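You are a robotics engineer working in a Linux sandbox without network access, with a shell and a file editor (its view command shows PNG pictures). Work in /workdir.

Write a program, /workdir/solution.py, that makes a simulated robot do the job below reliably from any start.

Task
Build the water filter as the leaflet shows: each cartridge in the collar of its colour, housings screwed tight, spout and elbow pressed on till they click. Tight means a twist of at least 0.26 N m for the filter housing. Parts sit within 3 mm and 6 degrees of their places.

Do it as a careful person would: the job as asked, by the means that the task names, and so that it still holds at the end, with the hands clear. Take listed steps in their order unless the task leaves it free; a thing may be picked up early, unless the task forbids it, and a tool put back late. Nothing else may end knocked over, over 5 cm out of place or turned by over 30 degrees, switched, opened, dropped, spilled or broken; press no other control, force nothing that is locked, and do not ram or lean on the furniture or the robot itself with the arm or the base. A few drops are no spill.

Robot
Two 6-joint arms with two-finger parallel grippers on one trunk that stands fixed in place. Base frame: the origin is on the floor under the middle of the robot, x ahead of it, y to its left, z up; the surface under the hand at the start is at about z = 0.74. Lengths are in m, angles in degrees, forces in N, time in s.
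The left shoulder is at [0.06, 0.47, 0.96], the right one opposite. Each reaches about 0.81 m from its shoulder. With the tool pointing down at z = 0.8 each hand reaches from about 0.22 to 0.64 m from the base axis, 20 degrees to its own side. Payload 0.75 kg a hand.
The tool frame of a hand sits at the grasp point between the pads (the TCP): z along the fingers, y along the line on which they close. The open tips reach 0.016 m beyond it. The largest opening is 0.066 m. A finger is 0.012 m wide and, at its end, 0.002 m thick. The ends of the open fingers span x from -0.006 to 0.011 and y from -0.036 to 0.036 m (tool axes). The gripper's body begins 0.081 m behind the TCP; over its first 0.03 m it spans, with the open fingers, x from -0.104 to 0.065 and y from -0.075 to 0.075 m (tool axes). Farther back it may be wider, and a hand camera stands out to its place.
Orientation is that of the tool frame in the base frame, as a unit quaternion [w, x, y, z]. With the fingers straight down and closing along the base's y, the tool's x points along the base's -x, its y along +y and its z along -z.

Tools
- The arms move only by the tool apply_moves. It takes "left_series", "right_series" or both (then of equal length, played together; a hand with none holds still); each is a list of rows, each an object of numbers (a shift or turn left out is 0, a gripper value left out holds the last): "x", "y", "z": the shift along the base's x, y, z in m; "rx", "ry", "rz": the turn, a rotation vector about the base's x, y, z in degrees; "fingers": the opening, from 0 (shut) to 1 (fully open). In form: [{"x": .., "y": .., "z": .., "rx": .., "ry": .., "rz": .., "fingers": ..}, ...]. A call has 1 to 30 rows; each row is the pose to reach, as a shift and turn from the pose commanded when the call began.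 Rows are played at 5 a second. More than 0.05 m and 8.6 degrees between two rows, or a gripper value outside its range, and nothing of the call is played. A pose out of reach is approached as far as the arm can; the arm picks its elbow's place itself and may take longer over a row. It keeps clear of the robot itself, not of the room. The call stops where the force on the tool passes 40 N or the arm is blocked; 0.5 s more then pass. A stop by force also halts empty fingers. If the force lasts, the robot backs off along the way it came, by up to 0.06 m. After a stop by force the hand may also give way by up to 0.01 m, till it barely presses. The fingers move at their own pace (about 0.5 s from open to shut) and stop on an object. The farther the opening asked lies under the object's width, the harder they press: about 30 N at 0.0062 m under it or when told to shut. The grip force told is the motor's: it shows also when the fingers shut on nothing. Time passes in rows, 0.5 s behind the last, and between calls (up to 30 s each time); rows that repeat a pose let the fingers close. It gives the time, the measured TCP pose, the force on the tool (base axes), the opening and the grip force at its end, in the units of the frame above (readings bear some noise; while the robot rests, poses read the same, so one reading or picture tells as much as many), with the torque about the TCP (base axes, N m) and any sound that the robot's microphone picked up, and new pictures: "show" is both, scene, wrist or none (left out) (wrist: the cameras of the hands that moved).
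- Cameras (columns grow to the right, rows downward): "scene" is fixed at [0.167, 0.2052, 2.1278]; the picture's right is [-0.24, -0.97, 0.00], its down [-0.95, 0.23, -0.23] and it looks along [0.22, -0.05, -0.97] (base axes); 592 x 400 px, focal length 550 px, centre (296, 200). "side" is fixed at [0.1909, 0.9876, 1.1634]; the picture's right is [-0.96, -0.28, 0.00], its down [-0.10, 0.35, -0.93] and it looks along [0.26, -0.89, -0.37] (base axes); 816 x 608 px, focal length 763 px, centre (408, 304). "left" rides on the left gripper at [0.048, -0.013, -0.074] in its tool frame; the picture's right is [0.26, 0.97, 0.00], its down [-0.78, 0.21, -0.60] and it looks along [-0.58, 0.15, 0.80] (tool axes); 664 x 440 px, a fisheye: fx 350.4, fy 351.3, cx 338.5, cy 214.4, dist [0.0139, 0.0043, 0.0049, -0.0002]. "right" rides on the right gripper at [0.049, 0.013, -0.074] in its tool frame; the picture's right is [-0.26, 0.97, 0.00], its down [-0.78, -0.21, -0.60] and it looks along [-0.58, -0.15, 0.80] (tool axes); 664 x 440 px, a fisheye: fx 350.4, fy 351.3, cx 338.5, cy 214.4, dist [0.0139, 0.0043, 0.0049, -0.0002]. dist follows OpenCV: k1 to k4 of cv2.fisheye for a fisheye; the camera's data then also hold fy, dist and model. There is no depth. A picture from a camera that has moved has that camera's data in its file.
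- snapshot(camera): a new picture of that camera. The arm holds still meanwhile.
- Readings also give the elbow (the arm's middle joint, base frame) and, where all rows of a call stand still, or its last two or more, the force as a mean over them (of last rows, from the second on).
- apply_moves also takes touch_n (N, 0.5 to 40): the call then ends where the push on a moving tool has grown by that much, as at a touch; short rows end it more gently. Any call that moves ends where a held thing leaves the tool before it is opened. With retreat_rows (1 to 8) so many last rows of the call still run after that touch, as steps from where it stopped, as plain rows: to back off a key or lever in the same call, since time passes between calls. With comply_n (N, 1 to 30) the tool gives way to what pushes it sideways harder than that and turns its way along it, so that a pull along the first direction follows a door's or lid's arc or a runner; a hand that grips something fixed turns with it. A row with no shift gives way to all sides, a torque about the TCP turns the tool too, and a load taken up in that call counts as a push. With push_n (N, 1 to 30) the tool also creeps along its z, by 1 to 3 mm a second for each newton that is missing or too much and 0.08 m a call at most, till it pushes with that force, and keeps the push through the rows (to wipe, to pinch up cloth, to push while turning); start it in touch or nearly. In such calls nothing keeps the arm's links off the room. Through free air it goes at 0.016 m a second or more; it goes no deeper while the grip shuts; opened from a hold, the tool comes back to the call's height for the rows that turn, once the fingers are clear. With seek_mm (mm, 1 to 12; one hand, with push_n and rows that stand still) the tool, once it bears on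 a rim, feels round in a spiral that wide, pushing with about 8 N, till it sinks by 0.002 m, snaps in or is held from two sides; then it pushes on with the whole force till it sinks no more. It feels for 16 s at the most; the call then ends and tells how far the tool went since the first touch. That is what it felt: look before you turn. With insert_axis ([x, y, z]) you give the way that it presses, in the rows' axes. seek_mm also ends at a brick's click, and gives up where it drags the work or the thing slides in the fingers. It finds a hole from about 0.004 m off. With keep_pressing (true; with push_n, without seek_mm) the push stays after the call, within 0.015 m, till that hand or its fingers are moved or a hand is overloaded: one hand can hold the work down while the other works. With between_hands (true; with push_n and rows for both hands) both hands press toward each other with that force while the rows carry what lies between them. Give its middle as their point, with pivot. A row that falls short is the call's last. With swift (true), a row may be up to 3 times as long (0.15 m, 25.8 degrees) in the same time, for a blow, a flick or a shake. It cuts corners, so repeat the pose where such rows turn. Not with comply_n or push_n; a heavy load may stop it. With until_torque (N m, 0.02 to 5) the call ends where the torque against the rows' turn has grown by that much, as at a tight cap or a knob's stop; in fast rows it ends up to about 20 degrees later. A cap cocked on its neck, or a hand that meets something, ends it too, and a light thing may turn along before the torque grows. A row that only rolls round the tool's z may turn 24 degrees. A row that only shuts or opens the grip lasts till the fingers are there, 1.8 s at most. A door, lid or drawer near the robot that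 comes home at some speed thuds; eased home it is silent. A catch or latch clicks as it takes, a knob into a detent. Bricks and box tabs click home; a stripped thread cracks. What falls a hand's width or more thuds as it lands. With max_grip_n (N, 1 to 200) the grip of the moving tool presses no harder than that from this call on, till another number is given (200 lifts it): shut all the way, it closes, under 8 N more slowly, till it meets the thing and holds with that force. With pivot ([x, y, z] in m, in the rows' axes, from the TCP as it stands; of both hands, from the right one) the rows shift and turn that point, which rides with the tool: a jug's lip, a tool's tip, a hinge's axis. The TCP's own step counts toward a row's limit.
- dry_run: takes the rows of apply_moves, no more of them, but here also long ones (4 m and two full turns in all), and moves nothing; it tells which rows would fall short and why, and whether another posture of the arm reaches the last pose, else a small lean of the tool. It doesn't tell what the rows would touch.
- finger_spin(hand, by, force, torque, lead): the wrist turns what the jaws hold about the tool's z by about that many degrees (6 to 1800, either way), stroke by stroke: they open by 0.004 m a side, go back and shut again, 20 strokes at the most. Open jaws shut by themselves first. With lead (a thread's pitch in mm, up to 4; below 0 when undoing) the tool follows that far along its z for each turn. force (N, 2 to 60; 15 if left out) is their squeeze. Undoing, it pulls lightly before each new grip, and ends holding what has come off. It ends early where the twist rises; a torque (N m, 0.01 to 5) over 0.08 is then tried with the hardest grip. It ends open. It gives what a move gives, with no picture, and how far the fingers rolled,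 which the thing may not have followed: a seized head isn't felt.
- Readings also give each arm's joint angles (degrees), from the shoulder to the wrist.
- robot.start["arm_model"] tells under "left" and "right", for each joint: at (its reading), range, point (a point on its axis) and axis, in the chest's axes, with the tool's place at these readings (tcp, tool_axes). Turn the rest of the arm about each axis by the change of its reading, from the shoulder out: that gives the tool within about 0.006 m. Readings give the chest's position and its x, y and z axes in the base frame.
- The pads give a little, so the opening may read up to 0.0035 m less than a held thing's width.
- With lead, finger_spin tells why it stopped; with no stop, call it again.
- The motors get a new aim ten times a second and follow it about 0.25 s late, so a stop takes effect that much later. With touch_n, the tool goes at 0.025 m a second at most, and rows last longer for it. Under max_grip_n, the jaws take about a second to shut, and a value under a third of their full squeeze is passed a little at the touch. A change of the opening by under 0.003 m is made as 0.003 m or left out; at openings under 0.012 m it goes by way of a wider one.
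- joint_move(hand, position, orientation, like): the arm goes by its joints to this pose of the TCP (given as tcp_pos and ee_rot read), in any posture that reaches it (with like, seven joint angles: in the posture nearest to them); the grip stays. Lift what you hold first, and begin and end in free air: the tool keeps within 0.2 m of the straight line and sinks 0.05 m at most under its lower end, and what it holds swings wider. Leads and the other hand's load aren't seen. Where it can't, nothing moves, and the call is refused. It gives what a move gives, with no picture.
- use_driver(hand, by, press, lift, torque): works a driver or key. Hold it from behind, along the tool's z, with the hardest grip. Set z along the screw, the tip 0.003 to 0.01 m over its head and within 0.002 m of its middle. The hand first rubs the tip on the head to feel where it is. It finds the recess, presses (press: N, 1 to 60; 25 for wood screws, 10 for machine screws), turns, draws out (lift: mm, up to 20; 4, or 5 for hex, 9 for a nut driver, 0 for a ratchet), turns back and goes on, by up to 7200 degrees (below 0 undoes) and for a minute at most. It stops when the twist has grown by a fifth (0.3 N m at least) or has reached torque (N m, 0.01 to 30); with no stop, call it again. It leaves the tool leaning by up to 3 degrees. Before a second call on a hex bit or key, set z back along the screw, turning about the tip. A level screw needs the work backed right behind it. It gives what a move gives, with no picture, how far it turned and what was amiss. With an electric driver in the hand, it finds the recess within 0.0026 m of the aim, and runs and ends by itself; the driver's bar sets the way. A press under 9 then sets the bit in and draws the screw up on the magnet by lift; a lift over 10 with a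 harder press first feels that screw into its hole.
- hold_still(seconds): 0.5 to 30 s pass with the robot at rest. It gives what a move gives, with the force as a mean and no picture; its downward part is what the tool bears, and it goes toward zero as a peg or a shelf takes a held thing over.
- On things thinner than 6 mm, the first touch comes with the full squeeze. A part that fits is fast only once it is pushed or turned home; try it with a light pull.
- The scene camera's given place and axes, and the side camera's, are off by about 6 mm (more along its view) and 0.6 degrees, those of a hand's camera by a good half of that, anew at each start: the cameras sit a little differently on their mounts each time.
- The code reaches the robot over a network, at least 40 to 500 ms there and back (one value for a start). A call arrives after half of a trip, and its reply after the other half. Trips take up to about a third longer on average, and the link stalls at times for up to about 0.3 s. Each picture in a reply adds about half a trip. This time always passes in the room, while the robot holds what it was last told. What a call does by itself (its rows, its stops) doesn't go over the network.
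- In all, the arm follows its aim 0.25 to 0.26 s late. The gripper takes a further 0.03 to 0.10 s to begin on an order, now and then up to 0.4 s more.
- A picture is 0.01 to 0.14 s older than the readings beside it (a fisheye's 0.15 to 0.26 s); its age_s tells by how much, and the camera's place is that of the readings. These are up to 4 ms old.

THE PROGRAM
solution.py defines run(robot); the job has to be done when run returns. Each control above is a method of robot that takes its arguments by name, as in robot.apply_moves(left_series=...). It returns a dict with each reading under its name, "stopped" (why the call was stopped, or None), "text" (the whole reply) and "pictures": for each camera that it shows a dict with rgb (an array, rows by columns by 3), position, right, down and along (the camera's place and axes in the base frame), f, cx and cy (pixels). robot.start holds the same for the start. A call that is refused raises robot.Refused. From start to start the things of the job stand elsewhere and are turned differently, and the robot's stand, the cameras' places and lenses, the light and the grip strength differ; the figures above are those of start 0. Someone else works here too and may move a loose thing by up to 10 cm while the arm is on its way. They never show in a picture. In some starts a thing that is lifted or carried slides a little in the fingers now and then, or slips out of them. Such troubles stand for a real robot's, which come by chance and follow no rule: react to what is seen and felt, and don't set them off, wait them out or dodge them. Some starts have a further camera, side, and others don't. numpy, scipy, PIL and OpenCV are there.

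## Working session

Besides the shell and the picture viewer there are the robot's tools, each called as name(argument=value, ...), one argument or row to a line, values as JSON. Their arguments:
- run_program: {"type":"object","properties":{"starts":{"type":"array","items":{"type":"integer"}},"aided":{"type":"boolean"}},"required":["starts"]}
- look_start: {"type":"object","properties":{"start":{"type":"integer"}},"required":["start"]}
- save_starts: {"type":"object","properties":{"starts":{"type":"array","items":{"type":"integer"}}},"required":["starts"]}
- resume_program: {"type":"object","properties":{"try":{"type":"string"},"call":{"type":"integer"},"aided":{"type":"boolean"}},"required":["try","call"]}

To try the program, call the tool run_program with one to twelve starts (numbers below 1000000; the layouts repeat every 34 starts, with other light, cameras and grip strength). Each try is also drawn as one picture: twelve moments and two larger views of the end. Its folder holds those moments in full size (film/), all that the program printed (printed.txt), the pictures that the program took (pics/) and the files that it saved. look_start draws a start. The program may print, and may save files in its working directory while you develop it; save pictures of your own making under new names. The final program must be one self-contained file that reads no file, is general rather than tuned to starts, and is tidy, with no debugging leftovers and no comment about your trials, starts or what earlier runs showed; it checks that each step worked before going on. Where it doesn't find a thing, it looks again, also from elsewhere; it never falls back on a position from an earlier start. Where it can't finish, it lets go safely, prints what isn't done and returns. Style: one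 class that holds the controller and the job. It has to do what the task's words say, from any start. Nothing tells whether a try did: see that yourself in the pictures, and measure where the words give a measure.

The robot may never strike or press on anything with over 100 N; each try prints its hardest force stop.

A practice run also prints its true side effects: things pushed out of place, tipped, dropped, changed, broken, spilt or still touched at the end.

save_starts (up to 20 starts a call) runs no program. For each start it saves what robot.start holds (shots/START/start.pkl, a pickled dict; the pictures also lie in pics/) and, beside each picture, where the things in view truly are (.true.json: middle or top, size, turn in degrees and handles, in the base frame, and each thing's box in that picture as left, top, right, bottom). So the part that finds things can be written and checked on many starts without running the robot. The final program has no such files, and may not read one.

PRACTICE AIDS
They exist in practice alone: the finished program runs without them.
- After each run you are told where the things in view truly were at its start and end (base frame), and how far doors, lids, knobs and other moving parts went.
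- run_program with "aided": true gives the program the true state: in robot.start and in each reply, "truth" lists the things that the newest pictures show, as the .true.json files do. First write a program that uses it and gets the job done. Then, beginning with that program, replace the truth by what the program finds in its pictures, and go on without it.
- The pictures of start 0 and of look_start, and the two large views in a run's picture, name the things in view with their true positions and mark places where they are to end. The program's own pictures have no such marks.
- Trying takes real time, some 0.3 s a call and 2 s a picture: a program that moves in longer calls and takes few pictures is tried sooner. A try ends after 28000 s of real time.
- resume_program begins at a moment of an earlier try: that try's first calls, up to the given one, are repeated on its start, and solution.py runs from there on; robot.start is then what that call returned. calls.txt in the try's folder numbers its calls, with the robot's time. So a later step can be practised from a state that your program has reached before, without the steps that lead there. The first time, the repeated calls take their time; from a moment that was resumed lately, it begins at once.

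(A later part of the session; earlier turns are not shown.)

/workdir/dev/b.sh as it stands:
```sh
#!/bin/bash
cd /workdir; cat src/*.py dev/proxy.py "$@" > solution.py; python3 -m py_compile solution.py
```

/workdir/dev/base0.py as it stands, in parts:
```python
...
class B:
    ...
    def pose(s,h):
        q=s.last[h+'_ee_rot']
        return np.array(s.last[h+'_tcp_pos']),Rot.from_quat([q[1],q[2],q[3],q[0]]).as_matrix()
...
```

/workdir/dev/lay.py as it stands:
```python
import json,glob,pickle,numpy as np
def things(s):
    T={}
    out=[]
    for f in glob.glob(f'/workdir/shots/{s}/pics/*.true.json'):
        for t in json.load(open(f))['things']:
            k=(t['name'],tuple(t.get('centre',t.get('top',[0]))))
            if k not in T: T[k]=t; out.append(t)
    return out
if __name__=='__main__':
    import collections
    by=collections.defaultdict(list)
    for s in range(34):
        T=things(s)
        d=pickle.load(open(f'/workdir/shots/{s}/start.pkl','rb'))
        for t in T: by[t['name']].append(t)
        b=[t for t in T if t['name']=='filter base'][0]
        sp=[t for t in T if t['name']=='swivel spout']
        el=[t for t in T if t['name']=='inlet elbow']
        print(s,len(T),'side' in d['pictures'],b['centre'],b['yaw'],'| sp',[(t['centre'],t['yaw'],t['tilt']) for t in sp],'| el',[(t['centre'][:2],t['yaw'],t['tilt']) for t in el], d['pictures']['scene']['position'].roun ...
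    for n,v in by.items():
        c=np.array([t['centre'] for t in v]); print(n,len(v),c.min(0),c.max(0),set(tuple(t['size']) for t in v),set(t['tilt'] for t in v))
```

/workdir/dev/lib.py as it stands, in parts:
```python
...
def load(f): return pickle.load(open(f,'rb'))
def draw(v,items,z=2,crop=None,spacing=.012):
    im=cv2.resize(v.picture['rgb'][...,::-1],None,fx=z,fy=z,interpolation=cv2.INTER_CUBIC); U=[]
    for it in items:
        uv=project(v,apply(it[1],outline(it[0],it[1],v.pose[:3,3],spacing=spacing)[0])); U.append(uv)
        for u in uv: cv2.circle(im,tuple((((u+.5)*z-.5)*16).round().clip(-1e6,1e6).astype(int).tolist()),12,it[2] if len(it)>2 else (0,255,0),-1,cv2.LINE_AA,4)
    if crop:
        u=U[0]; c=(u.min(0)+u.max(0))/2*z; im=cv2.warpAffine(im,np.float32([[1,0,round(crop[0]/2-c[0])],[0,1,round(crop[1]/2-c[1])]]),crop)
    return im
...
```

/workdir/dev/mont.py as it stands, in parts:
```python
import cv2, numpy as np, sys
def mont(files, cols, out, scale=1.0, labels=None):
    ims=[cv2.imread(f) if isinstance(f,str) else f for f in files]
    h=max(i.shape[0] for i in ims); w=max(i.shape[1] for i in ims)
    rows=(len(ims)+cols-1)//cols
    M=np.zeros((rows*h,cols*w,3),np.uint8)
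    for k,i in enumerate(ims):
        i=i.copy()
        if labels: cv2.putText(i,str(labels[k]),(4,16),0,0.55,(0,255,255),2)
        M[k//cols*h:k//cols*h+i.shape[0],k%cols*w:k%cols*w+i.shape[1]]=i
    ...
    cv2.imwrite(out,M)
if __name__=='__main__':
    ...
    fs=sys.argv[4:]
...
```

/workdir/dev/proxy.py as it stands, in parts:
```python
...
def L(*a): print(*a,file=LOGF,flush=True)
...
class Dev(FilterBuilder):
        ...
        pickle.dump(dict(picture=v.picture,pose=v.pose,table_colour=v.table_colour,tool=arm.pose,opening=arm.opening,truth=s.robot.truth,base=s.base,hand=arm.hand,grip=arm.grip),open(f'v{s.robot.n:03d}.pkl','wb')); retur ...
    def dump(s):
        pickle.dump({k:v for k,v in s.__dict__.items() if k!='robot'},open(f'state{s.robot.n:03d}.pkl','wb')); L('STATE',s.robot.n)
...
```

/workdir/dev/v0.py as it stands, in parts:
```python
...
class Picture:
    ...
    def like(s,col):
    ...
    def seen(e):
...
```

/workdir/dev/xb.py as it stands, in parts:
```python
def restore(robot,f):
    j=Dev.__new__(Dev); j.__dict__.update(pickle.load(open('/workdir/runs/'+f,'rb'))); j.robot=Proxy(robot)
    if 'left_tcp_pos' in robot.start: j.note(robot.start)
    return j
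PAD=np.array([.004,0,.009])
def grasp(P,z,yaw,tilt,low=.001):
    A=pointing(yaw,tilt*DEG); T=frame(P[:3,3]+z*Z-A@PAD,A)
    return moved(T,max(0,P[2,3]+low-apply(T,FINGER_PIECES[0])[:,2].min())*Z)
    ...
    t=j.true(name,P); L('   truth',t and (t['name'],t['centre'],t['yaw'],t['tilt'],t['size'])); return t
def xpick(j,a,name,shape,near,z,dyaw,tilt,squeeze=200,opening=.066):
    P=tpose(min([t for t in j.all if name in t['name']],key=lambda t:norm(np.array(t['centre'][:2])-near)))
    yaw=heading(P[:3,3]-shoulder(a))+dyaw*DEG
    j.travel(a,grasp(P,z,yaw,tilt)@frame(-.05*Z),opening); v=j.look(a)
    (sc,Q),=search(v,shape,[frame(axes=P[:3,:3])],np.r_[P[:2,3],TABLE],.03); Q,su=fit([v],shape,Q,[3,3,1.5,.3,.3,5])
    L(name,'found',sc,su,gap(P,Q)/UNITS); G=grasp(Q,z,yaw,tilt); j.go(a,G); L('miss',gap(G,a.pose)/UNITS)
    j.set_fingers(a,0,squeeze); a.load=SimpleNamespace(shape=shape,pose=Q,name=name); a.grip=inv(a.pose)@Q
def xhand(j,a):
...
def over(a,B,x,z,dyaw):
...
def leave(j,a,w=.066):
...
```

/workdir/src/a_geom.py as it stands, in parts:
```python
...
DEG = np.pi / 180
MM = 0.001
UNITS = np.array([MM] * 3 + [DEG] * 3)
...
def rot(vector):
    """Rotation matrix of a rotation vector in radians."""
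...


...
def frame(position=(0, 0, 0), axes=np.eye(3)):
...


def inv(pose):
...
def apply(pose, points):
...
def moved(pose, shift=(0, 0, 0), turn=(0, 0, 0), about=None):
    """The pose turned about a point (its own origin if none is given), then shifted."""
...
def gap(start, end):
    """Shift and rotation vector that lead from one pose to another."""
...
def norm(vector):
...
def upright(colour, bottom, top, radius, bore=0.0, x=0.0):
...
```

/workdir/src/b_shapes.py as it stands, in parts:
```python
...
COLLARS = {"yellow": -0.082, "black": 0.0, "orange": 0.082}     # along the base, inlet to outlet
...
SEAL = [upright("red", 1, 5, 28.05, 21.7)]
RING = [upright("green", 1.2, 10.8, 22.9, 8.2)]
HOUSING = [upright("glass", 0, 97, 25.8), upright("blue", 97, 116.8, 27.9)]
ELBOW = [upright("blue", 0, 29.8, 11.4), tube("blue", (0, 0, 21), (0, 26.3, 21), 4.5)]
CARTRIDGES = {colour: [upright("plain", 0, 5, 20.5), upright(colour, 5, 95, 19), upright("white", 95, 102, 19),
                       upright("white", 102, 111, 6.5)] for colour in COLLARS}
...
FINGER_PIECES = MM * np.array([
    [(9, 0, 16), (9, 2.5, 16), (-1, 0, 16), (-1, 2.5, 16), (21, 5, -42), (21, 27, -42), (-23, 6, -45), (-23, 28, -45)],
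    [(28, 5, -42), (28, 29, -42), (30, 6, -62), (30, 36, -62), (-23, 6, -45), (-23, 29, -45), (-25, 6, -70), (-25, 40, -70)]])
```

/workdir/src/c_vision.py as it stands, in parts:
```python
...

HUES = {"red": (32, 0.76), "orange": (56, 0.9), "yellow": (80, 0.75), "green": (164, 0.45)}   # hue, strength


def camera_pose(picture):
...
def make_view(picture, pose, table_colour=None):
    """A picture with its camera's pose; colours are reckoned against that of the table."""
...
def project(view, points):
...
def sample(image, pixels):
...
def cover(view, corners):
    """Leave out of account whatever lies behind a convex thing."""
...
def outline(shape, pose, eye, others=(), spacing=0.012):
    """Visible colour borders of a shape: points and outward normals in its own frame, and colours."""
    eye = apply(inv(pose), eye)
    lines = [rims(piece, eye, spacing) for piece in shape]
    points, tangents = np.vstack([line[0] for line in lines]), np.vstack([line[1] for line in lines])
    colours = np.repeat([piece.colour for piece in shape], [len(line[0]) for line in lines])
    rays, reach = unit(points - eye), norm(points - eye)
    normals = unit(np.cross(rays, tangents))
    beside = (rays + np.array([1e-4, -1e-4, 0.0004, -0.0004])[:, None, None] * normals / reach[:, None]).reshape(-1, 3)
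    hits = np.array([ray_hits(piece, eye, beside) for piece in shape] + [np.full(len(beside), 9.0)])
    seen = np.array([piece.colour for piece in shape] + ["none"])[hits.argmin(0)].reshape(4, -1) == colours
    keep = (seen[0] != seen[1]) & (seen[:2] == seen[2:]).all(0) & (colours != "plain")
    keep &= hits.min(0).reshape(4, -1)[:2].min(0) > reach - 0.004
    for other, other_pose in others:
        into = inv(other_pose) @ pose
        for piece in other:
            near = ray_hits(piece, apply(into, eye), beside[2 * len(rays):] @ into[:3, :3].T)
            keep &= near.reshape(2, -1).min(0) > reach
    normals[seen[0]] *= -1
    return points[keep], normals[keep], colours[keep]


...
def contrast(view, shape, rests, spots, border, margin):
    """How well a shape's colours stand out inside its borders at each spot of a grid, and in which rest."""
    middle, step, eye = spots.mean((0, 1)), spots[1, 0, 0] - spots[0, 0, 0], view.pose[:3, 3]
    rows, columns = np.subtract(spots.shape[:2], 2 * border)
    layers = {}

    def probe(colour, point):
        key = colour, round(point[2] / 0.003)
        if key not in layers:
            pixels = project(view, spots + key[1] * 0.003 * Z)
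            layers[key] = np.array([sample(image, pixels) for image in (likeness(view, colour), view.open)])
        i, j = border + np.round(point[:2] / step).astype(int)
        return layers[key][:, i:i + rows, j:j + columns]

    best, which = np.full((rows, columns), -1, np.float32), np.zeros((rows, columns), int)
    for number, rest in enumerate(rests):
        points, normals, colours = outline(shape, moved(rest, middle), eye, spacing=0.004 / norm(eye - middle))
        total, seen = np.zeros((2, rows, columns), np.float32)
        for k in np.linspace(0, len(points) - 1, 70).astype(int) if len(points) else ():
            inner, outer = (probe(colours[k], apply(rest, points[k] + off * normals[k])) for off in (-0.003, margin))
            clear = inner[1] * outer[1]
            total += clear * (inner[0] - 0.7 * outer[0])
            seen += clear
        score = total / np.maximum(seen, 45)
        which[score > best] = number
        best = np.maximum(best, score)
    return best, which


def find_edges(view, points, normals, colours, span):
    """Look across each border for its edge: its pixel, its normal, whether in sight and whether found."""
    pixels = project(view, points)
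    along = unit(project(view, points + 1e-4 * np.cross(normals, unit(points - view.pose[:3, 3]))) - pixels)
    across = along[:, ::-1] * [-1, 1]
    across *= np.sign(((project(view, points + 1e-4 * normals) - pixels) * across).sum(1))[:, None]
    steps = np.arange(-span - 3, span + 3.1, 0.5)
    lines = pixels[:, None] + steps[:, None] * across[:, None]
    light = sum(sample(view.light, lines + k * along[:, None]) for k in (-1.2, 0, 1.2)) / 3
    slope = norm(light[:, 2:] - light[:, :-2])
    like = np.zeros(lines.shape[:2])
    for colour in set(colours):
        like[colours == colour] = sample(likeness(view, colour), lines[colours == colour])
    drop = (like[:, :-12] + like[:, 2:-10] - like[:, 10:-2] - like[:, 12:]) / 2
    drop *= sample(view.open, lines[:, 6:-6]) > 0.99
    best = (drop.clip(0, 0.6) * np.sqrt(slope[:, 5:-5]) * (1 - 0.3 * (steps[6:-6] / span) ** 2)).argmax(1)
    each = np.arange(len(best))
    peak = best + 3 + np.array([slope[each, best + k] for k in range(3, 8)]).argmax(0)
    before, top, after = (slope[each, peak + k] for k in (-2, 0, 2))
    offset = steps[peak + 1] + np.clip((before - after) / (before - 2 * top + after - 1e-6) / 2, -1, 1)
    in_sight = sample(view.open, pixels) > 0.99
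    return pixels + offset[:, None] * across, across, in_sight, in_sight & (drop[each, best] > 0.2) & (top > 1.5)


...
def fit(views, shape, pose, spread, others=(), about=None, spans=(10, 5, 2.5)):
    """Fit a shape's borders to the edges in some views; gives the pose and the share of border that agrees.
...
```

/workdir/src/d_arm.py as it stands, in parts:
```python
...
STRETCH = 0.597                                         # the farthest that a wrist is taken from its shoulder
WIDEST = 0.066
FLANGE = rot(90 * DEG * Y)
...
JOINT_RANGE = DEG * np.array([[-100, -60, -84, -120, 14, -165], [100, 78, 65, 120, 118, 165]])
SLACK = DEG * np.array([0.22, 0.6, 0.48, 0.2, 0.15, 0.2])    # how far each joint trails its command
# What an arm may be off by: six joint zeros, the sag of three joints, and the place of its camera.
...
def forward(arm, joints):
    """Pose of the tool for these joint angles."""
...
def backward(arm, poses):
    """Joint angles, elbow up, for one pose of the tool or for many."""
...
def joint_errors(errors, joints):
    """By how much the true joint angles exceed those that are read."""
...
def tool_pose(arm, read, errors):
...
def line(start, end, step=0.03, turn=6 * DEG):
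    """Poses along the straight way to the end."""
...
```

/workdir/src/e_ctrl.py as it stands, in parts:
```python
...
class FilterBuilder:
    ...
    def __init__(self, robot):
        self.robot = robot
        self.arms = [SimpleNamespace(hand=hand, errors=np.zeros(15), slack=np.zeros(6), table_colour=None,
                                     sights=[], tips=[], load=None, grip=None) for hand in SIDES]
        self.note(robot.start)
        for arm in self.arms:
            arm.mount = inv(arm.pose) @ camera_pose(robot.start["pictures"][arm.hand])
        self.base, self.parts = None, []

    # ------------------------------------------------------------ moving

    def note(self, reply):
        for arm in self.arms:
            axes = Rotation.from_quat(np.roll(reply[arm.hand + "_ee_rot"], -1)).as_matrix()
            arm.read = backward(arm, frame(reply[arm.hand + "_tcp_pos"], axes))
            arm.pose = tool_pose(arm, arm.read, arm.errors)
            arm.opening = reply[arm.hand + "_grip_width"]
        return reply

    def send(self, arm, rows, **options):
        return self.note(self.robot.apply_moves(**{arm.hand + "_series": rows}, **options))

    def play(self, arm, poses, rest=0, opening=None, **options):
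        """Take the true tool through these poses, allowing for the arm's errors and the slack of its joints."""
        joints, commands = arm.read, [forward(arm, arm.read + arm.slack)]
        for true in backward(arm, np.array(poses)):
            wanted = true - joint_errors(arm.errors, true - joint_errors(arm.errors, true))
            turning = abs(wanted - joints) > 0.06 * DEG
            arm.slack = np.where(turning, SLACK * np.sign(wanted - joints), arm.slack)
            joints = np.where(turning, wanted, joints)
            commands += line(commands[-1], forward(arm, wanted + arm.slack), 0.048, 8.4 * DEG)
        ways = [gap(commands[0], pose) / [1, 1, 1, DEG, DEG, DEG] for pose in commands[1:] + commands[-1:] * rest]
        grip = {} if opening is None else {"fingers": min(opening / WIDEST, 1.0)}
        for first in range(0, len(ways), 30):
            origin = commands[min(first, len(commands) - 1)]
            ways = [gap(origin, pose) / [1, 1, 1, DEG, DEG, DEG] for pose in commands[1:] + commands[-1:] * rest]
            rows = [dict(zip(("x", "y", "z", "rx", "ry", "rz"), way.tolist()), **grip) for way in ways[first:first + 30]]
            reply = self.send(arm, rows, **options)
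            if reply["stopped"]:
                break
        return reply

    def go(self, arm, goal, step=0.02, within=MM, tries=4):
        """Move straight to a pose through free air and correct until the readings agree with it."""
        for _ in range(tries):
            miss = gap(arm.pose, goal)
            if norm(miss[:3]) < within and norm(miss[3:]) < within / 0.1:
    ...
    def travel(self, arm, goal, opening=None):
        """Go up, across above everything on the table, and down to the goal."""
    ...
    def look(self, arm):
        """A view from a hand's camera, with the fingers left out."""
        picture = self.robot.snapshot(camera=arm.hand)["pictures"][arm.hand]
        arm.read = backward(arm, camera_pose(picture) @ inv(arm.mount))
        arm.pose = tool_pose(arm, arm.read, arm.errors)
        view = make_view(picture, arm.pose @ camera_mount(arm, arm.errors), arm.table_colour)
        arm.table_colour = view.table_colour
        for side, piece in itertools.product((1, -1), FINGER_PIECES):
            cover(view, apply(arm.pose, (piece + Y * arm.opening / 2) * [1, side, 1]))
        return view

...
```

View /workdir/dev/a.png

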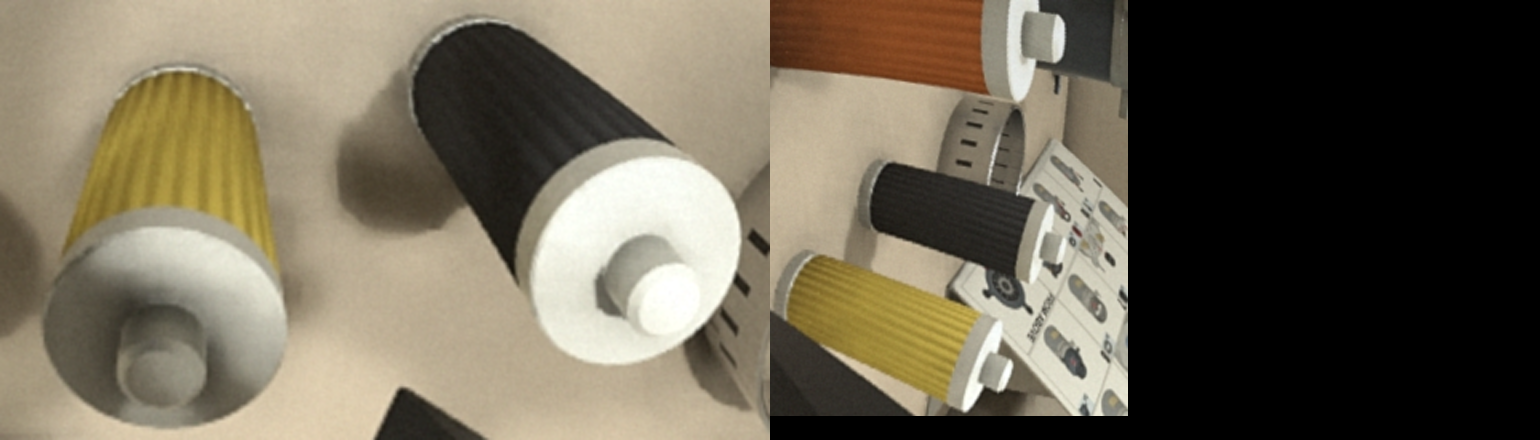

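```bash
cd /workdir && cat >> dev/lib.py <<'EOF'
def lv(f):
    c=load(f); v=make_view(c['picture'],c['pose'],c['table_colour']); v.c=c
    for sg in(1,-1):
        for p in FINGER_PIECES: cover(v,apply(c['tool'],(p+Y*c['opening']/2)*[1,sg,1]))
    return v
def tp(t):
    T=frame([*t['centre'][:2],t['centre'][2]-t['size'][2]/2],rot(t['yaw']*DEG*Z))
    return T@frame([0,-.0075,0]) if 'elbow' in t['name'] else T
EOF
cat > dev/t17.py <<'EOF'
exec(open('/workdir/dev/lib.py').read())
mk=lambda c,p=[5,20.5,93.5,19.5,100,20.3,111,6]:[upright('white',0,p[0],p[1]),upright(c,p[0],p[2],p[3]),upright('white',p[2],p[4],p[5]),upright('green',p[4],p[6],p[7])]
ims=[]
for n,names in(('008',('sediment','carbon','resin')),('036',('sediment','carbon')),('050',('sediment',))):
    v=lv(f'runs/007_start2/v{n}.pkl')
    for nm in names:
        t=[t for t in v.c['truth'] if nm in t['name']][0]; c={'s':'yellow','c':'black','r':'orange'}[nm[0]]; P=tp(t); P[2,3]=.766 if n=='050' else .74
        Q,s=fit([v],mk(c)[1:3],P,[2,2,.5,.2,.2,0]); print(s,gap(P,Q)/UNITS)
        ims.append(draw(v,[(mk(c),Q)],2.6,(520,480),.025))
mont(ims,3,'dev/a.png')
EOF
python3 dev/t17.py
```

```text
0.5370370370370371 [ 3.48  4.58 -0.97  0.09  0.03  0.  ]
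0.5050505050505051 [ 2.82  3.31 -0.04 -0.19 -0.01  0.  ]
0.6705882352941176 [ 2.98  4.15 -1.94  0.04 -0.08  0.  ]
0.45038167938931295 [ 0.43  0.39  1.76 -0.09  1.    0.  ]
0.6418918918918919 [ 0.28  0.11 -0.27  0.29 -0.38  0.  ]
0.5304347826086957 [0.68 0.02 0.01 0.34 0.78 0.  ]
```

View /workdir/dev/a.png

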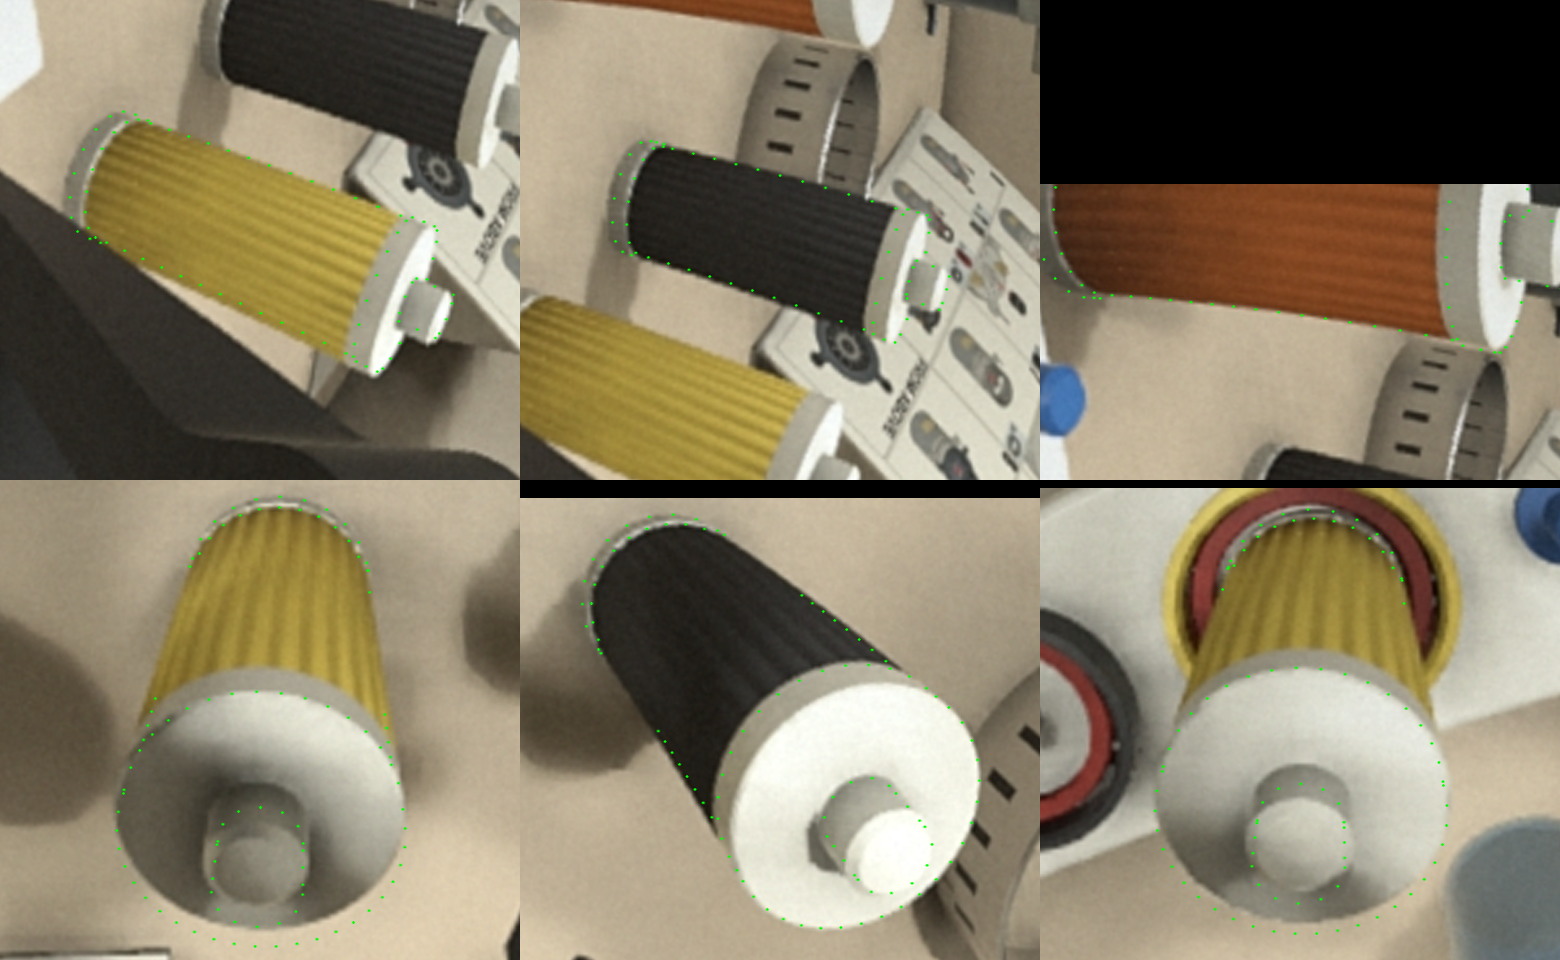

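```bash
cd /workdir && python3 - <<'EOF'
p='/workdir/src/c_vision.py'; s=open(p).read()
old=s[s.index('    seen = np.array([piece.colour for piece in shape] + ["none"])'):s.index('    keep &= hits.min(0)')]
s=s.replace(old,'''    seen = np.array([piece.colour for piece in shape] + ["nothing"])[hits.argmin(0)].reshape(4, -1)
    own = seen[:2] == colours
    other = np.where(own[0], seen[1], seen[0])
    colours = np.where(np.isin(colours, PALE) & ~np.isin(other, PALE), other, colours)
    keep = (own[0] != own[1]) & (seen[:2] == seen[2:]).all(0) & (colours != "plain")
''')
s=s.replace('normals[seen[0]] *= -1','normals[seen[0] == colours] *= -1')
s=s.replace('''# hue, strength
''','''# hue, strength
PALE = ("white", "grey", "plain", "nothing")
''')
s=s.replace('''    for colour in set(colours):
        like[''','''    for colour in set(colours) - set(PALE):
        like[''')
s=s.replace('''    drop *= sample(view.open''','''    drop[np.isin(colours, PALE)] = 0.3 * (span <= 5)
    drop *= sample(view.open''')
s=s.replace('''        total, seen = np.zeros((2, rows, columns), np.float32)
        for k in np.linspace(0, len(points) - 1, 70).astype(int) if len(points) else ():''','''        total, seen = np.zeros((2, rows, columns), np.float32)
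        telling = np.flatnonzero(colours != "grey")
        for k in telling[np.linspace(0, len(telling) - 1, 70).astype(int)] if len(telling) else ():''')
open(p,'w').write(s)
EOF
cat > dev/tune.py <<'EOF'
from scipy.spatial import cKDTree
def tune(mk,p,obs,its=4,prior=3):
    p=np.array(p,float)
    for it in range(its):
        H=np.eye(len(p))*prior; g=np.zeros(len(p)); sup=[]; off=[]; fits=[]
        for v,T,col,spread in obs:
            S=mk(p,col); T2,s=fit([v],S,T,spread,spans=(8,5,3)); sup.append(s); fits.append(T2)
            if s<.25: continue
            o=gap(T,T2)/UNITS; off.append(o)
            P,N,C=outline(S,T2,v.pose[:3,3]); e,n,_,ok=find_edges(v,apply(T2,P),N@T2[:3,:3].T,C,4); e,n=e[ok],n[ok]
            def res(x):
                TT=moved(T2,x[-6:-3]*MM,x[-3:]*DEG); P,N,CC=outline(mk(p+x[:-6],col),TT,v.pose[:3,3],spacing=.003); u=project(v,apply(TT,P)); return ((u[cKDTree(u).query(e)[1]]-e)*n).sum(1)
            r=res(np.zeros(len(p)+6)); J=np.array([(res(d*.1)-res(-d*.1))/.2 for d in np.eye(len(p)+6)]).T; w=1/(1+(r/1.)**2)*(abs(J).max(1)<8)*60/len(r)
            A,Bm=J[:,-6:],J[:,:-6]; pr=1/(np.array(spread)+1e-3)**2; K=np.linalg.inv(A.T*w@A+np.diag(pr)); AB=A.T*w@Bm
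            H+=Bm.T*w@Bm-AB.T@K@AB; g+=Bm.T*w@r-AB.T@K@(A.T*w@r+pr*o)
        p-=np.linalg.solve(H,g); print(p,np.mean(sup),np.mean(off,0),np.std(off,0))
    return p,fits
EOF
cat > dev/t17.py <<'EOF'
exec(open('/workdir/dev/lib.py').read()); exec(open('/workdir/dev/tune.py').read())
mk=lambda p,c:[upright('plain',0,p[0],20.5),upright(c,p[0],p[1],p[2]),upright('grey',p[1],p[3]-.01,p[4]),upright('white',p[3]-.01,p[3],p[4]),upright('white',p[3],110.5,6.5)]
obs=[]
for f in sorted(glob.glob('runs/007_start2/v*.pkl'))+sorted(glob.glob('runs/006_start2/v*.pkl'))[:6]:
    v=lv(f)
    for t in v.c['truth']:
        if t['name'] in('sediment cartridge','carbon cartridge','resin cartridge') and t['tilt']==0:
            P=tp(t); P[2,3]+=.0005
            if norm(P[:3,3]-v.pose[:3,3])<.27 and sample(v.open,project(v,apply(P,[[0,0,.03],[0,0,.1]]))).min()>.99: obs.append((v,P,{'s':'yellow','c':'black','r':'orange'}[t['name'][0]],[1,1,1,.3,.3,0]))
p,F=tune(mk,[5,93,19,100,20],obs); print(len(obs))
mont([draw(o[0],[(mk(p,o[2]),Q)],1.3,(260,300),.03) for o,Q in zip(obs,F)][:18],6,'dev/a.png')
EOF
python3 dev/t17.py
```

```text
[  6.66  92.84  19.5  100.01  20.32] 0.8900094000560417 [ 1.31  0.54  0.99  0.15 -0.76  0.  ] [2.41 0.95 2.37 0.45 0.39 0.  ]
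[ 7.61 92.25 19.93 99.59 20.55] 0.9101754896418089 [ 1.16  0.54  0.13  0.17 -0.54  0.  ] [1.57 0.73 1.67 0.38 0.32 0.  ]
[ 8.11 91.93 20.19 99.33 20.47] 0.9530730965307537 [ 1.    0.11 -0.66  0.16 -0.23 -0.  ] [0.68 0.17 0.64 0.24 0.16 0.  ]
[ 8.41 91.84 20.33 99.28 20.45] 0.971791565964247 [ 0.74 -0.07 -0.21  0.16 -0.25 -0.  ] [0.37 0.35 0.61 0.23 0.05 0.  ]
7
```

View /workdir/dev/a.png

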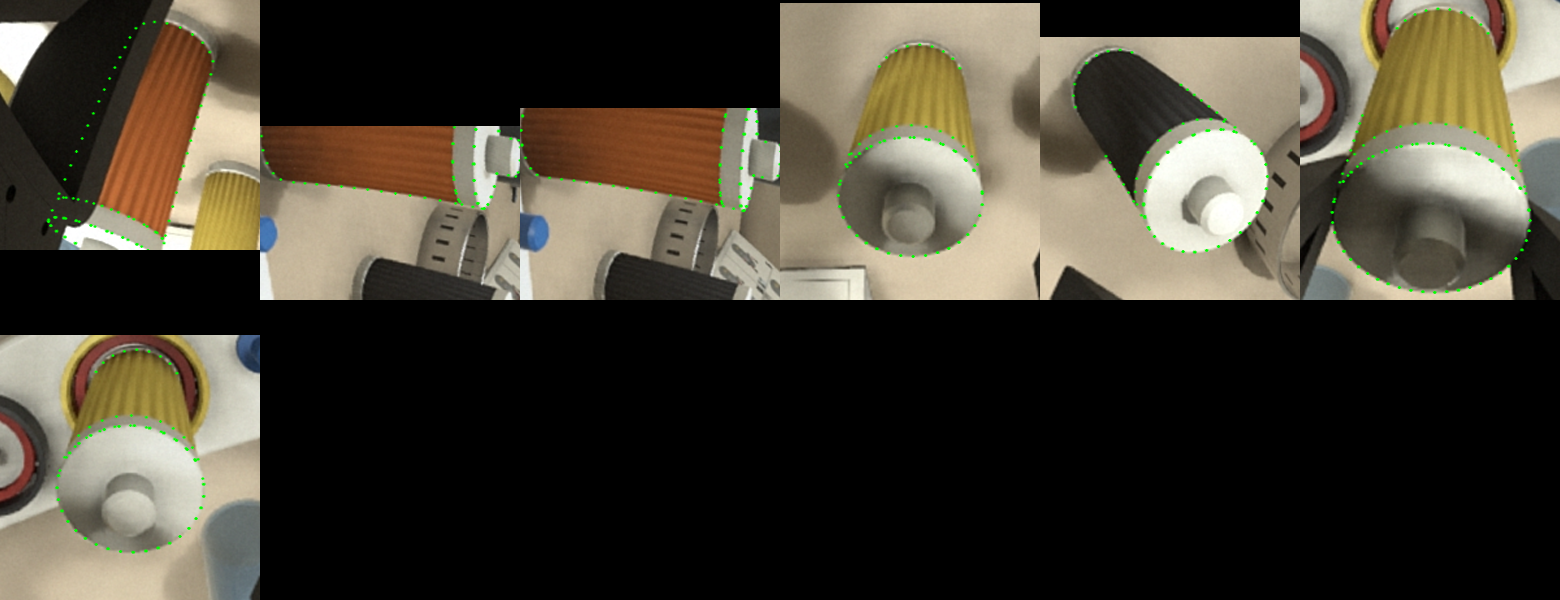

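```bash
cd /workdir && python3 - <<'EOF'
p='/workdir/src/b_shapes.py'; s=open(p).read()
old=s[s.index('CARTRIDGES = '):s.index('NECK = ')]
s=s.replace(old,'''CARTRIDGES = {colour: [upright("plain", 0, 8, 20.5), upright(colour, 8, 92, 20.2), upright("grey", 92, 99.5, 20.5),
                       upright("white", 99.5, 99.51, 20.5), upright("white", 99.51, 111, 6.5)] for colour in COLLARS}
''')
open(p,'w').write(s)
p='/workdir/src/d_arm.py'; s=open(p).read()
s=s.replace('[0.22, 0.6, 0.48, 0.2, 0.15, 0.2]','[0.24, 0.7, 0.56, 0.18, 0.18, 0.26]'); open(p,'w').write(s)
p='/workdir/src/e_ctrl.py'; s=open(p).read()
old=s[s.index('    def note('):s.index('    def go(')]
s=s.replace(old,'''    def note(self, reply):
        for arm in self.arms:
            axes = Rotation.from_quat(np.roll(reply[arm.hand + "_ee_rot"], -1)).as_matrix()
            self.note_pose(arm, frame(reply[arm.hand + "_tcp_pos"], axes))
            arm.opening = reply[arm.hand + "_grip_width"]
        return reply

    def note_pose(self, arm, pose):
        arm.read = backward(arm, pose)
        arm.pose = tool_pose(arm, arm.read, arm.errors)

    def send(self, arm, rows, **options):
        return self.note(self.robot.apply_moves(**{arm.hand + "_series": rows}, **options))

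    def play(self, arm, poses, rest=0, opening=None, **options):
        """Take the true tool through these poses, allowing for the arm's errors and the slack of its joints."""
        joints, slack = arm.read, np.clip(arm.command - arm.read, -1.2 * SLACK, 1.2 * SLACK)
        commands = [forward(arm, joints + slack)]
        for true in backward(arm, np.array(poses)):
            wanted = true - joint_errors(arm.errors, true - joint_errors(arm.errors, true))
            turning = abs(wanted - joints) > 0.06 * DEG
            slack, joints = np.where(turning, SLACK * np.sign(wanted - joints), slack), np.where(turning, wanted, joints)
            commands += line(commands[-1], forward(arm, wanted + slack), 0.049, 8.5 * DEG)
        commands += commands[-1:] * rest
        fingers = {} if opening is None else {"fingers": min(opening / WIDEST, 1.0)}
        for first in range(0, len(commands) - 1, 30):
            origin, *batch = commands[first:first + 31]
            ways = [gap(origin, pose) / [1, 1, 1, DEG, DEG, DEG] for pose in batch]
            reply = self.send(arm, [dict(zip(ROW_KEYS, way.tolist()), **fingers) for way in ways], **options)
            arm.command = arm.read if reply["stopped"] else backward(arm, batch[-1])
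            if reply["stopped"]:
                break
        return reply

''')
s=s.replace('''        arm.read = backward(arm, camera_pose(picture) @ inv(arm.mount))
        arm.pose = tool_pose(arm, arm.read, arm.errors)
''','''        self.note_pose(arm, camera_pose(picture) @ inv(arm.mount))
''')
s=s.replace(' slack=np.zeros(6),','').replace('''["pictures"][arm.hand])
        self.base''','''["pictures"][arm.hand])
            arm.command = arm.read
        self.base''')
open(p,'w').write(s)
p='/workdir/src/d_arm.py'; s=open(p).read()
s=s.replace('WIDEST = ','ROW_KEYS = ("x", "y", "z", "rx", "ry", "rz")\nWIDEST = ',1); open(p,'w').write(s)
p='/workdir/dev/proxy.py'; s=open(p).read()
s=s.replace('''    def dump(s):''','''    def play(s,arm,poses,**k):
        r=super().play(arm,poses,**k); L('       miss',gap(poses[-1],arm.pose)/UNITS); return r
    def dump(s):'''); open(p,'w').write(s)
p='/workdir/dev/xb.py'; s=open(p).read()
s=s.replace("    return j\n","    for a in j.arms: a.command=getattr(a,'command',a.read)\n    return j\n")
s=s.replace("low=.001):","low=.0007,side=0):").replace("-A@PAD,A)","-A@(PAD+side*Y),A)").replace("opening=.066):","opening=.066,side=0):").replace("grasp(P,z,yaw,tilt)@","grasp(P,z,yaw,tilt,side=side)@").replace("grasp(Q,z,yaw,tilt)","grasp(Q,z,yaw,tilt,side=side)")
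open(p,'w').write(s)
EOF
cat > dev/x2.py <<'EOF'
def run(robot):
    j=restore(robot,'007_start2/state050.pkl'); a=j.arms[0]
    xpick(j,a,'seal',SEAL,[.289,.325],.003,0,22,15,.024,.0249); xhand(j,a)
    j.travel(a,over(a,j.base,.082,.05,0)); B=xhand(j,a)
    j.go(a,over(a,B,.082,.0385,0),within=.0015); leave(j,a,.018)
    xpick(j,a,'centring',RING,[.343,.137],.006,0,5,15)
    j.travel(a,over(a,j.base,-.082,.15,0)); B=xhand(j,a); j.go(a,over(a,B,-.082,.14,0),within=.0015)
    j.play(a,line(a.pose,over(a,B,-.082,.126,0),.006),rest=1); xhand(j,a); leave(j,a); j.dump()
    xpick(j,a,'filter housing',HOUSING,[.576,.214],.107,0,0)
    j.travel(a,over(a,j.base,-.082,.15,0)); B=xhand(j,a); j.go(a,over(a,B,-.082,.141,0),within=.001); xhand(j,a); j.dump()
    j.play(a,line(a.pose,over(a,B,-.082,.11,0),.006),rest=1); B=xhand(j,a); j.dump()
EOF
dev/b.sh dev/xb.py dev/x2.py
cat > dev/s.sh <<'EOF'
#!/bin/bash
cd /workdir; d=${1:-$(ls -d runs/* | tail -1)}; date; echo $d; cat $d/log.txt | sed 's/apply_ //; s/\[ */[/g' | tr -s ' ' | cut -c1-${2:-330}; tail -1 $d/calls.txt; python3 dev/mont.py dev/a.png ${3:-4} ${4:-0.55} $(ls $d/pics/*.png | tail -12)
EOF
chmod +x dev/s.sh
```

```text
(no output)
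```

resume_program(
  try="007_start2",
  call=84,
  aided=true,
)

```text
start 2: the program ran to its end; ended at 291 s after 47 calls; force stops 0; side effects: wf housing0 is still touched; picture: runs/009_start2/film.png
truly, at the start (base frame, m): filter base middle [0.459, 0.104, 0.763], turned -88.0 degrees; housing seal middle [0.341, 0.406, 0.743], turned -105.0 degrees; sediment cartridge middle [0.568, 0.318, 0.795], turned 88.0 degrees; centring ring middle [0.343, 0.137, 0.746], turned -102.0 degrees; housing seal middle [0.324, 0.237, 0.743], turned -84.0 degrees; carbon cartridge middle [0.551, 0.399, 0.795], turned -113.0 degrees; centring ring middle [0.329, -0.042, 0.746], turned 153.0 degrees; housing seal middle [0.289, 0.325, 0.743], turned -88.0 degrees; resin cartridge middle [0.436, 0.317, 0.795], turned -106.0 degrees; centring ring middle [0.384, -0.214, 0.746], turned -116.0 degrees; filter housing middle [0.576, 0.214, 0.798], turned -114.0 degrees; filter housing middle [0.619, 0.019, 0.798], turned -121.0 degrees; filter housing middle [0.571, -0.21, 0.798], turned 109.0 degrees; inlet elbow middle [0.355, 0.314, 0.755], turned -53.0 degrees; swivel spout middle [0.381, -0.178, 0.752], turned 77.0 degrees; knurled clamp nut middle [0.393, -0.285, 0.753], turned -90.0 degrees
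truly, at the end (base frame, m): filter base middle [0.459, 0.103, 0.763], turned -88.0 degrees; housing seal middle [0.456, 0.185, 0.769], turned -126.0 degrees; sediment cartridge middle [0.456, 0.185, 0.821], turned 69.0 degrees; centring ring middle [0.457, 0.185, 0.872], turned -89.0 degrees; housing seal middle [0.459, 0.102, 0.769], turned -85.0 degrees; carbon cartridge middle [0.551, 0.399, 0.795], turned -113.0 degrees; centring ring middle [0.329, -0.042, 0.746], turned 153.0 degrees; housing seal middle [0.402, 0.113, 0.76], turned -85.0 degrees; resin cartridge middle [0.436, 0.317, 0.795], turned -106.0 degrees; centring ring middle [0.384, -0.214, 0.746], turned -116.0 degrees; filter housing middle [0.454, 0.185, 0.915], turned -123.0 degrees; filter housing middle [0.619, 0.019, 0.798], turned -121.0 degrees; filter housing middle [0.571, -0.21, 0.798], turned 109.0 degrees; inlet elbow middle [0.355, 0.314, 0.755], turned -53.0 degrees; swivel spout middle [0.381, -0.178, 0.752], turned 77.0 degrees; tall thumb nut middle [0.328, 0.483, 0.775], turned -90.0 degrees
```

```bash
cd /workdir && dev/s.sh
```

```text
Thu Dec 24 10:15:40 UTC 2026
runs/009_start2
 [1] l 18 t219 5.3s [257.5 312.5 820.3] F [0.7, -1.1, 3.4] Mz 0.03 w24.1/0 
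 miss [-0.8 -0.4 15.5 -0.7 -1.1 -0.2]
 [2] snap left 2.2s
seal found 1.0 0.9382716049382716 [0.6 0.1 0.2 -0.1 -0.2 -0.1]
 [3] l 5 t222 3.0s [265.5 308.3 796.1] F [-3.0, 3.7, 1.6] Mz -0.05 w24.1/0 left hand out of reach, approached as far as the arm can: row 2 (row 2: the arm can't take that pose from this posture; short by 0.005 m and 0.0 degrees)
 miss [-8. 5.4 37.5 -0.6 -0.1 0.5]
 [4] l 3 t223 1.3s [265.3 308.5 794. ] F [-4.2, 3.9, 1.9] Mz 0.03 w24.1/0 left hand out of reach, approached as far as the arm can: row 1 (row 1: the arm can't take that pose from this posture; short by 0.017 m and 0.0 degrees)
 miss [-8.1 5.5 35.5 -0.4 -0.1 0.2]
 [5] l 3 t225 2.0s [270.1 301.4 758.2] F [-6.3, 3.8, 11.3] Mz 0.09 w24.1/0 
 miss [-2.4 -1.9 -0.4 -0.7 -0.5 -0.4]
 [6] l 2 t226 2.0s [273.1 302.6 759.7] F [-3.1, 0.4, -5.9] Mz 0.05 w24.1/0 
 miss [0.5 -0.7 1.1 -0.2 -0.1 -0.2]
miss [0.5 -0.7 1.1 -0.2 -0.1 -0.2]
 [7] l 1 {'max_grip_n': 15} t228 2.3s [274.8 303.1 760.5] F [-1.5, 0.8, -0.3] Mz -0.01 w4.6/33 
 [8] snap left 2.9s
inhand 0.4507042253521127 [-0.5 0.9 0. -0.6 0.6 -1.8] at [290.6 324.1 740.9] [0.3 0.1]
 truth ('housing seal', [0.291, 0.323, 0.743], -91.0, 1, [0.056, 0.056, 0.006])
base 0.6 [1.4 -0.5 -0.2 0. 0. -0.1]
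 truth ('filter base', [0.459, 0.104, 0.763], -88.0, 0, [0.33, 0.092, 0.046])
 [9] l 25 t230 3.3s [277.4 300.8 787.4] F [-0.3, -2.2, -2.5] Mz 0.1 w4.8/18 left hand out of reach, approached as far as the arm can: row 1 (row 1: the arm can't take that pose from this posture; short by 0.006 m and 0.0 degrees)
 miss [-163.6 297.8 -22.4 -0.6 -0.2 15. ]
 [10] snap left 2.2s
inhand 0.9929577464788732 [-0.1 0. 1.3 1.3 1. 0.1] at [293.8 322.5 766.4] [1.3 1.2]
 truth ('housing seal', [0.294, 0.322, 0.77], -92.0, 2, [0.056, 0.056, 0.006])
base 0.72 [0.1 1.9 -0.2 -0. -0. -0.2]
 truth ('filter base', [0.459, 0.104, 0.763], -88.0, 0, [0.33, 0.092, 0.046])
 [11] l 18 t236 11.7s [419.2 46.1 793.4] F [-0.3, 1.6, -0.2] Mz -0.05 w0.0/26 stopped in row 15 (left hand): the held thing left the tool; the commanded pose is now the measured one stopped in row 15 (left hand): the held thing left the tool; the commanded pose is now the measured one
 miss [-22.5 41.9 -7.3 0.1 0.3 2.5]
 [12] l 4 t237 3.3s [441.1 5.8 798.1] F [-6.8, 8.6, 2.9] Mz 0.08 w0.0/26 
 miss [-0.7 1.6 -2.8 0.1 0.4 0.4]
 [13] l 2 t239 2.6s [442.3 3.9 800.7] F [-0.7, 0.9, -4.0] Mz 0.04 w0.0/26 
 miss [0.5 -0.3 -0.2 -0.1 0. -0.3]
 [14] l 1 {'max_grip_n': 200} t240 1.7s [442.8 3.2 801.7] F [-2.3, 3.9, -3.3] Mz 0.1 w18.1/0 
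 [15] l 3 t242 2.0s [430.2 18.9 842.5] F [8.9, -9.4, -3.9] Mz 0.03 w18.1/0 
 miss [1.6 1.1 -4.6 0.6 0.3 0.1]
 [16] snap left 2.2s
 truth ('housing seal', [0.459, 0.102, 0.769], -85.0, 0, [0.056, 0.056, 0.006])
 [17] l 13 t246 4.0s [339. 138.7 814.3] F [0.0, -0.8, 3.3] Mz 0.03 w65.9/0 
 miss [-2.3 0.7 7.1 -0.2 0.2 -0. ]
 [18] snap left 2.2s
centring found 0.9957192540168762 0.9433962264150944 [1. 0.3 -1.9 0.1 -0.1 -1.9]
 [19] l 4 t248 2.3s [342.9 135.3 756.9] F [-6.3, 5.5, 3.8] Mz 0.05 w65.9/0 
 miss [-1.9 0.7 1.1 0. 0.1 -0.1]
 [20] l 2 t249 1.4s [343.2 135.2 756.9] F [-5.5, 6.2, 5.5] Mz 0.08 w65.7/0 
 miss [-1.6 0.6 1.1 -0.1 0.2 0.1]
 [21] l 2 t251 1.6s [343.4 135.2 756.5] F [-10.7, 9.0, 9.1] Mz 0.23 w65.7/0 
 miss [-1.4 0.6 0.6 0.1 0.1 0.1]
 [22] l 2 t252 2.0s [343.5 135.2 756.4] F [-9.5, 7.8, 11.6] Mz 0.39 w65.5/0 
 miss [-1.3 0.6 0.6 0.1 0.2 0.1]
miss [-1.3 0.6 0.6 0.1 0.2 0.1]
 [23] l 1 {'max_grip_n': 15} t254 3.5s [343.7 132. 756.4] F [-8.3, 5.7, 8.2] Mz -0.02 w44.5/13 
 [24] l 10 t258 5.9s [463.7 179.9 904.7] F [-9.3, 7.5, -0.3] Mz -0.05 w44.5/13 
 miss [5.1 -0.7 -3.3 0.1 -0.3 0.3]
 [25] snap left 2.4s
inhand 0.7251908396946565 [-0.6 -2.1 0.3 1. 0.2 -2.5] at [461.6 182.1 886.6] [0.5 0.7]
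 truth ('centring ring', [0.46, 0.182, 0.895], -88.0, 0, [0.046, 0.046, 0.012])
base 0.74 [0.9 -0.5 -0.1 0.2 -0. 0.4]
 truth ('filter base', [0.459, 0.103, 0.763], -88.0, 0, [0.33, 0.092, 0.046])
 [26] l 2 t260 2.3s [463.3 179.7 899.8] F [6.9, -2.9, 0.9] Mz -0.08 w44.5/13 
 miss [4.1 -1.7 1.3 -0.3 -0.3 0.1]
 [27] l 2 t261 1.9s [459.7 182.4 893.3] F [8.4, -5.9, -1.4] Mz -0.05 w44.5/13 
 miss [0.5 1. -5.2 0.3 0. 0.1]
 [28] l 2 t262 2.3s [459.1 181.9 895.4] F [-0.3, -0.2, -3.9] Mz 0.01 w44.5/12 
 miss [-0.1 0.5 -3.1 0.3 0.2 0.1]
 [29] l 2 t264 1.8s [458.9 179.8 898.5] F [3.7, -2.4, -3.7] Mz 0.06 w44.5/13 
 miss [-0.3 -1.7 0. -0.2 0.2 -0. ]
 [30] l 4 t266 3.4s [457.9 181.1 882.6] F [-0.8, -0.4, 4.5] Mz -0.05 w44.5/13 
 miss [-1.3 -0.3 -1.9 0. 0.2 -0.2]
 [31] snap left 3.4s
inhand 0.6742424242424242 [1.5 -0.4 -2.7 -0.3 2.4 -4.5] at [454.5 184. 867. ] [2.1 -1.1]
 truth ('centring ring', [0.455, 0.184, 0.872], -88.0, 1, [0.046, 0.046, 0.012])
base 0.803921568627451 [1.1 -0.6 -0. 0.1 -0.1 0.4]
 truth ('filter base', [0.459, 0.103, 0.763], -88.0, 0, [0.33, 0.092, 0.046])
 [32] l 1 {'max_grip_n': 200} t268 4.0s [458. 181. 882.6] F [2.6, -2.2, 0.7] Mz 0.04 w65.5/0 
 [33] l 3 t270 1.8s [454.8 181.7 932.2] F [0.0, 0.7, -4.2] Mz -0.09 w65.5/0 
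 miss [0.9 -1.3 -0. 0. -0. 0.3]
 [34] snap left 2.4s
 truth ('centring ring', [0.457, 0.186, 0.872], -88.0, 0, [0.046, 0.046, 0.012])
STATE 34
 [35] l 11 t274 3.8s [578.4 211.3 904.2] F [-16.6, 7.8, -2.3] Mz 0.09 w65.5/0 
 miss [-0.1 -0.7 -2.1 0.1 0.1 0.1]
 [36] snap left 2.3s
filter housing found 0.8638933300971985 0.6585365853658537 [-1. 0.3 -1.6 -0.1 -0.2 -3. ]
 [37] l 4 t276 2.3s [576.2 211.3 848.8] F [4.9, -2.6, 3.2] Mz 0.09 w65.5/0 
 miss [-2. -0.6 -5.9 -0.2 0.4 0.2]
 [38] l 2 t277 1.3s [576.2 212.9 850. ] F [-14.6, 6.9, -1.2] Mz 0.11 w65.5/0 
 miss [-2.1 1. -4.7 0.3 0.4 -0.1]
 [39] l 2 t279 1.2s [578.8 211.7 856.9] F [-17.5, 7.5, -1.7] Mz -0.05 w65.5/0 
 miss [0.5 -0.2 2.2 0. 0. -0.2]
 [40] l 2 t280 1.3s [578.6 211.7 852.7] F [18.3, -9.8, -0.9] Mz -0.11 w65.5/0 
 miss [0.3 -0.2 -2. 0.1 0. 0.2]
miss [0.3 -0.2 -2. 0.1 0. 0.2]
 [41] l 1 {'max_grip_n': 200} t282 2.9s [578.5 212.2 852.7] F [18.7, -10.2, 0.2] Mz -0.09 w55.0/33 
 [42] l 11 t285 5.6s [463.9 180.7 1005.1] F [13.2, -9.2, 2.2] Mz 0.09 w55.0/33 
 miss [3.4 -2.5 1.2 0.1 0.5 -0.1]
 [43] snap left 2.4s
inhand 0.6821705426356589 [1.4 -0.2 4.6 1.2 3.8 0.9] at [457.9 183.3 886.8] [4.3 -1.4]
 truth ('filter housing', [0.46, 0.183, 0.951], -123.0, 1, [0.056, 0.056, 0.117])
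base 0.9041666666666667 [1.1 -1.1 -0. 0.1 0. 0.3]
 truth ('filter base', [0.459, 0.103, 0.763], -88.0, 0, [0.33, 0.092, 0.046])
 [44] l 2 t287 2.8s [454.2 184.5 999.3] F [12.2, -8.3, 1.7] Mz -0.04 w55.0/33 
 miss [-0.4 0.7 -0.3 0.1 -0.1 0.1]
 [45] snap left 2.3s
inhand 0.5968992248062015 [0.2 0. -0.3 0.1 -0.1 0.9] at [457.6 184.7 881. ] [-0.3 -0. ]
 truth ('filter housing', [0.455, 0.186, 0.945], -123.0, 4, [0.056, 0.056, 0.117])
base 0.888 [1. -0.8 0.1 0.2 0.1 0.3]
 truth ('filter base', [0.459, 0.103, 0.763], -88.0, 0, [0.33, 0.092, 0.046])
STATE 45
 [46] l 7 t290 5.3s [452.9 184.5 968.9] F [1.5, -0.1, 1.8] Mz -0.13 w55.0/33 
 miss [-1.9 0.9 0.6 -0.2 -0.2 0.1]
 [47] snap left 2.3s
inhand 0.5748031496062992 [0.1 0.1 0.1 -0. 0.1 -0.4] at [456.6 184.1 850.4] [-0.2 0.2]
 truth ('filter housing', [0.454, 0.185, 0.915], -123.0, 4, [0.056, 0.056, 0.117])
base 0.7975708502024291 [1. -0.7 -0.1 0.2 -0.1 0.4]
 truth ('filter base', [0.459, 0.103, 0.763], -88.0, 0, [0.33, 0.092, 0.046])
STATE 47
131 290.7 s snapshot
```

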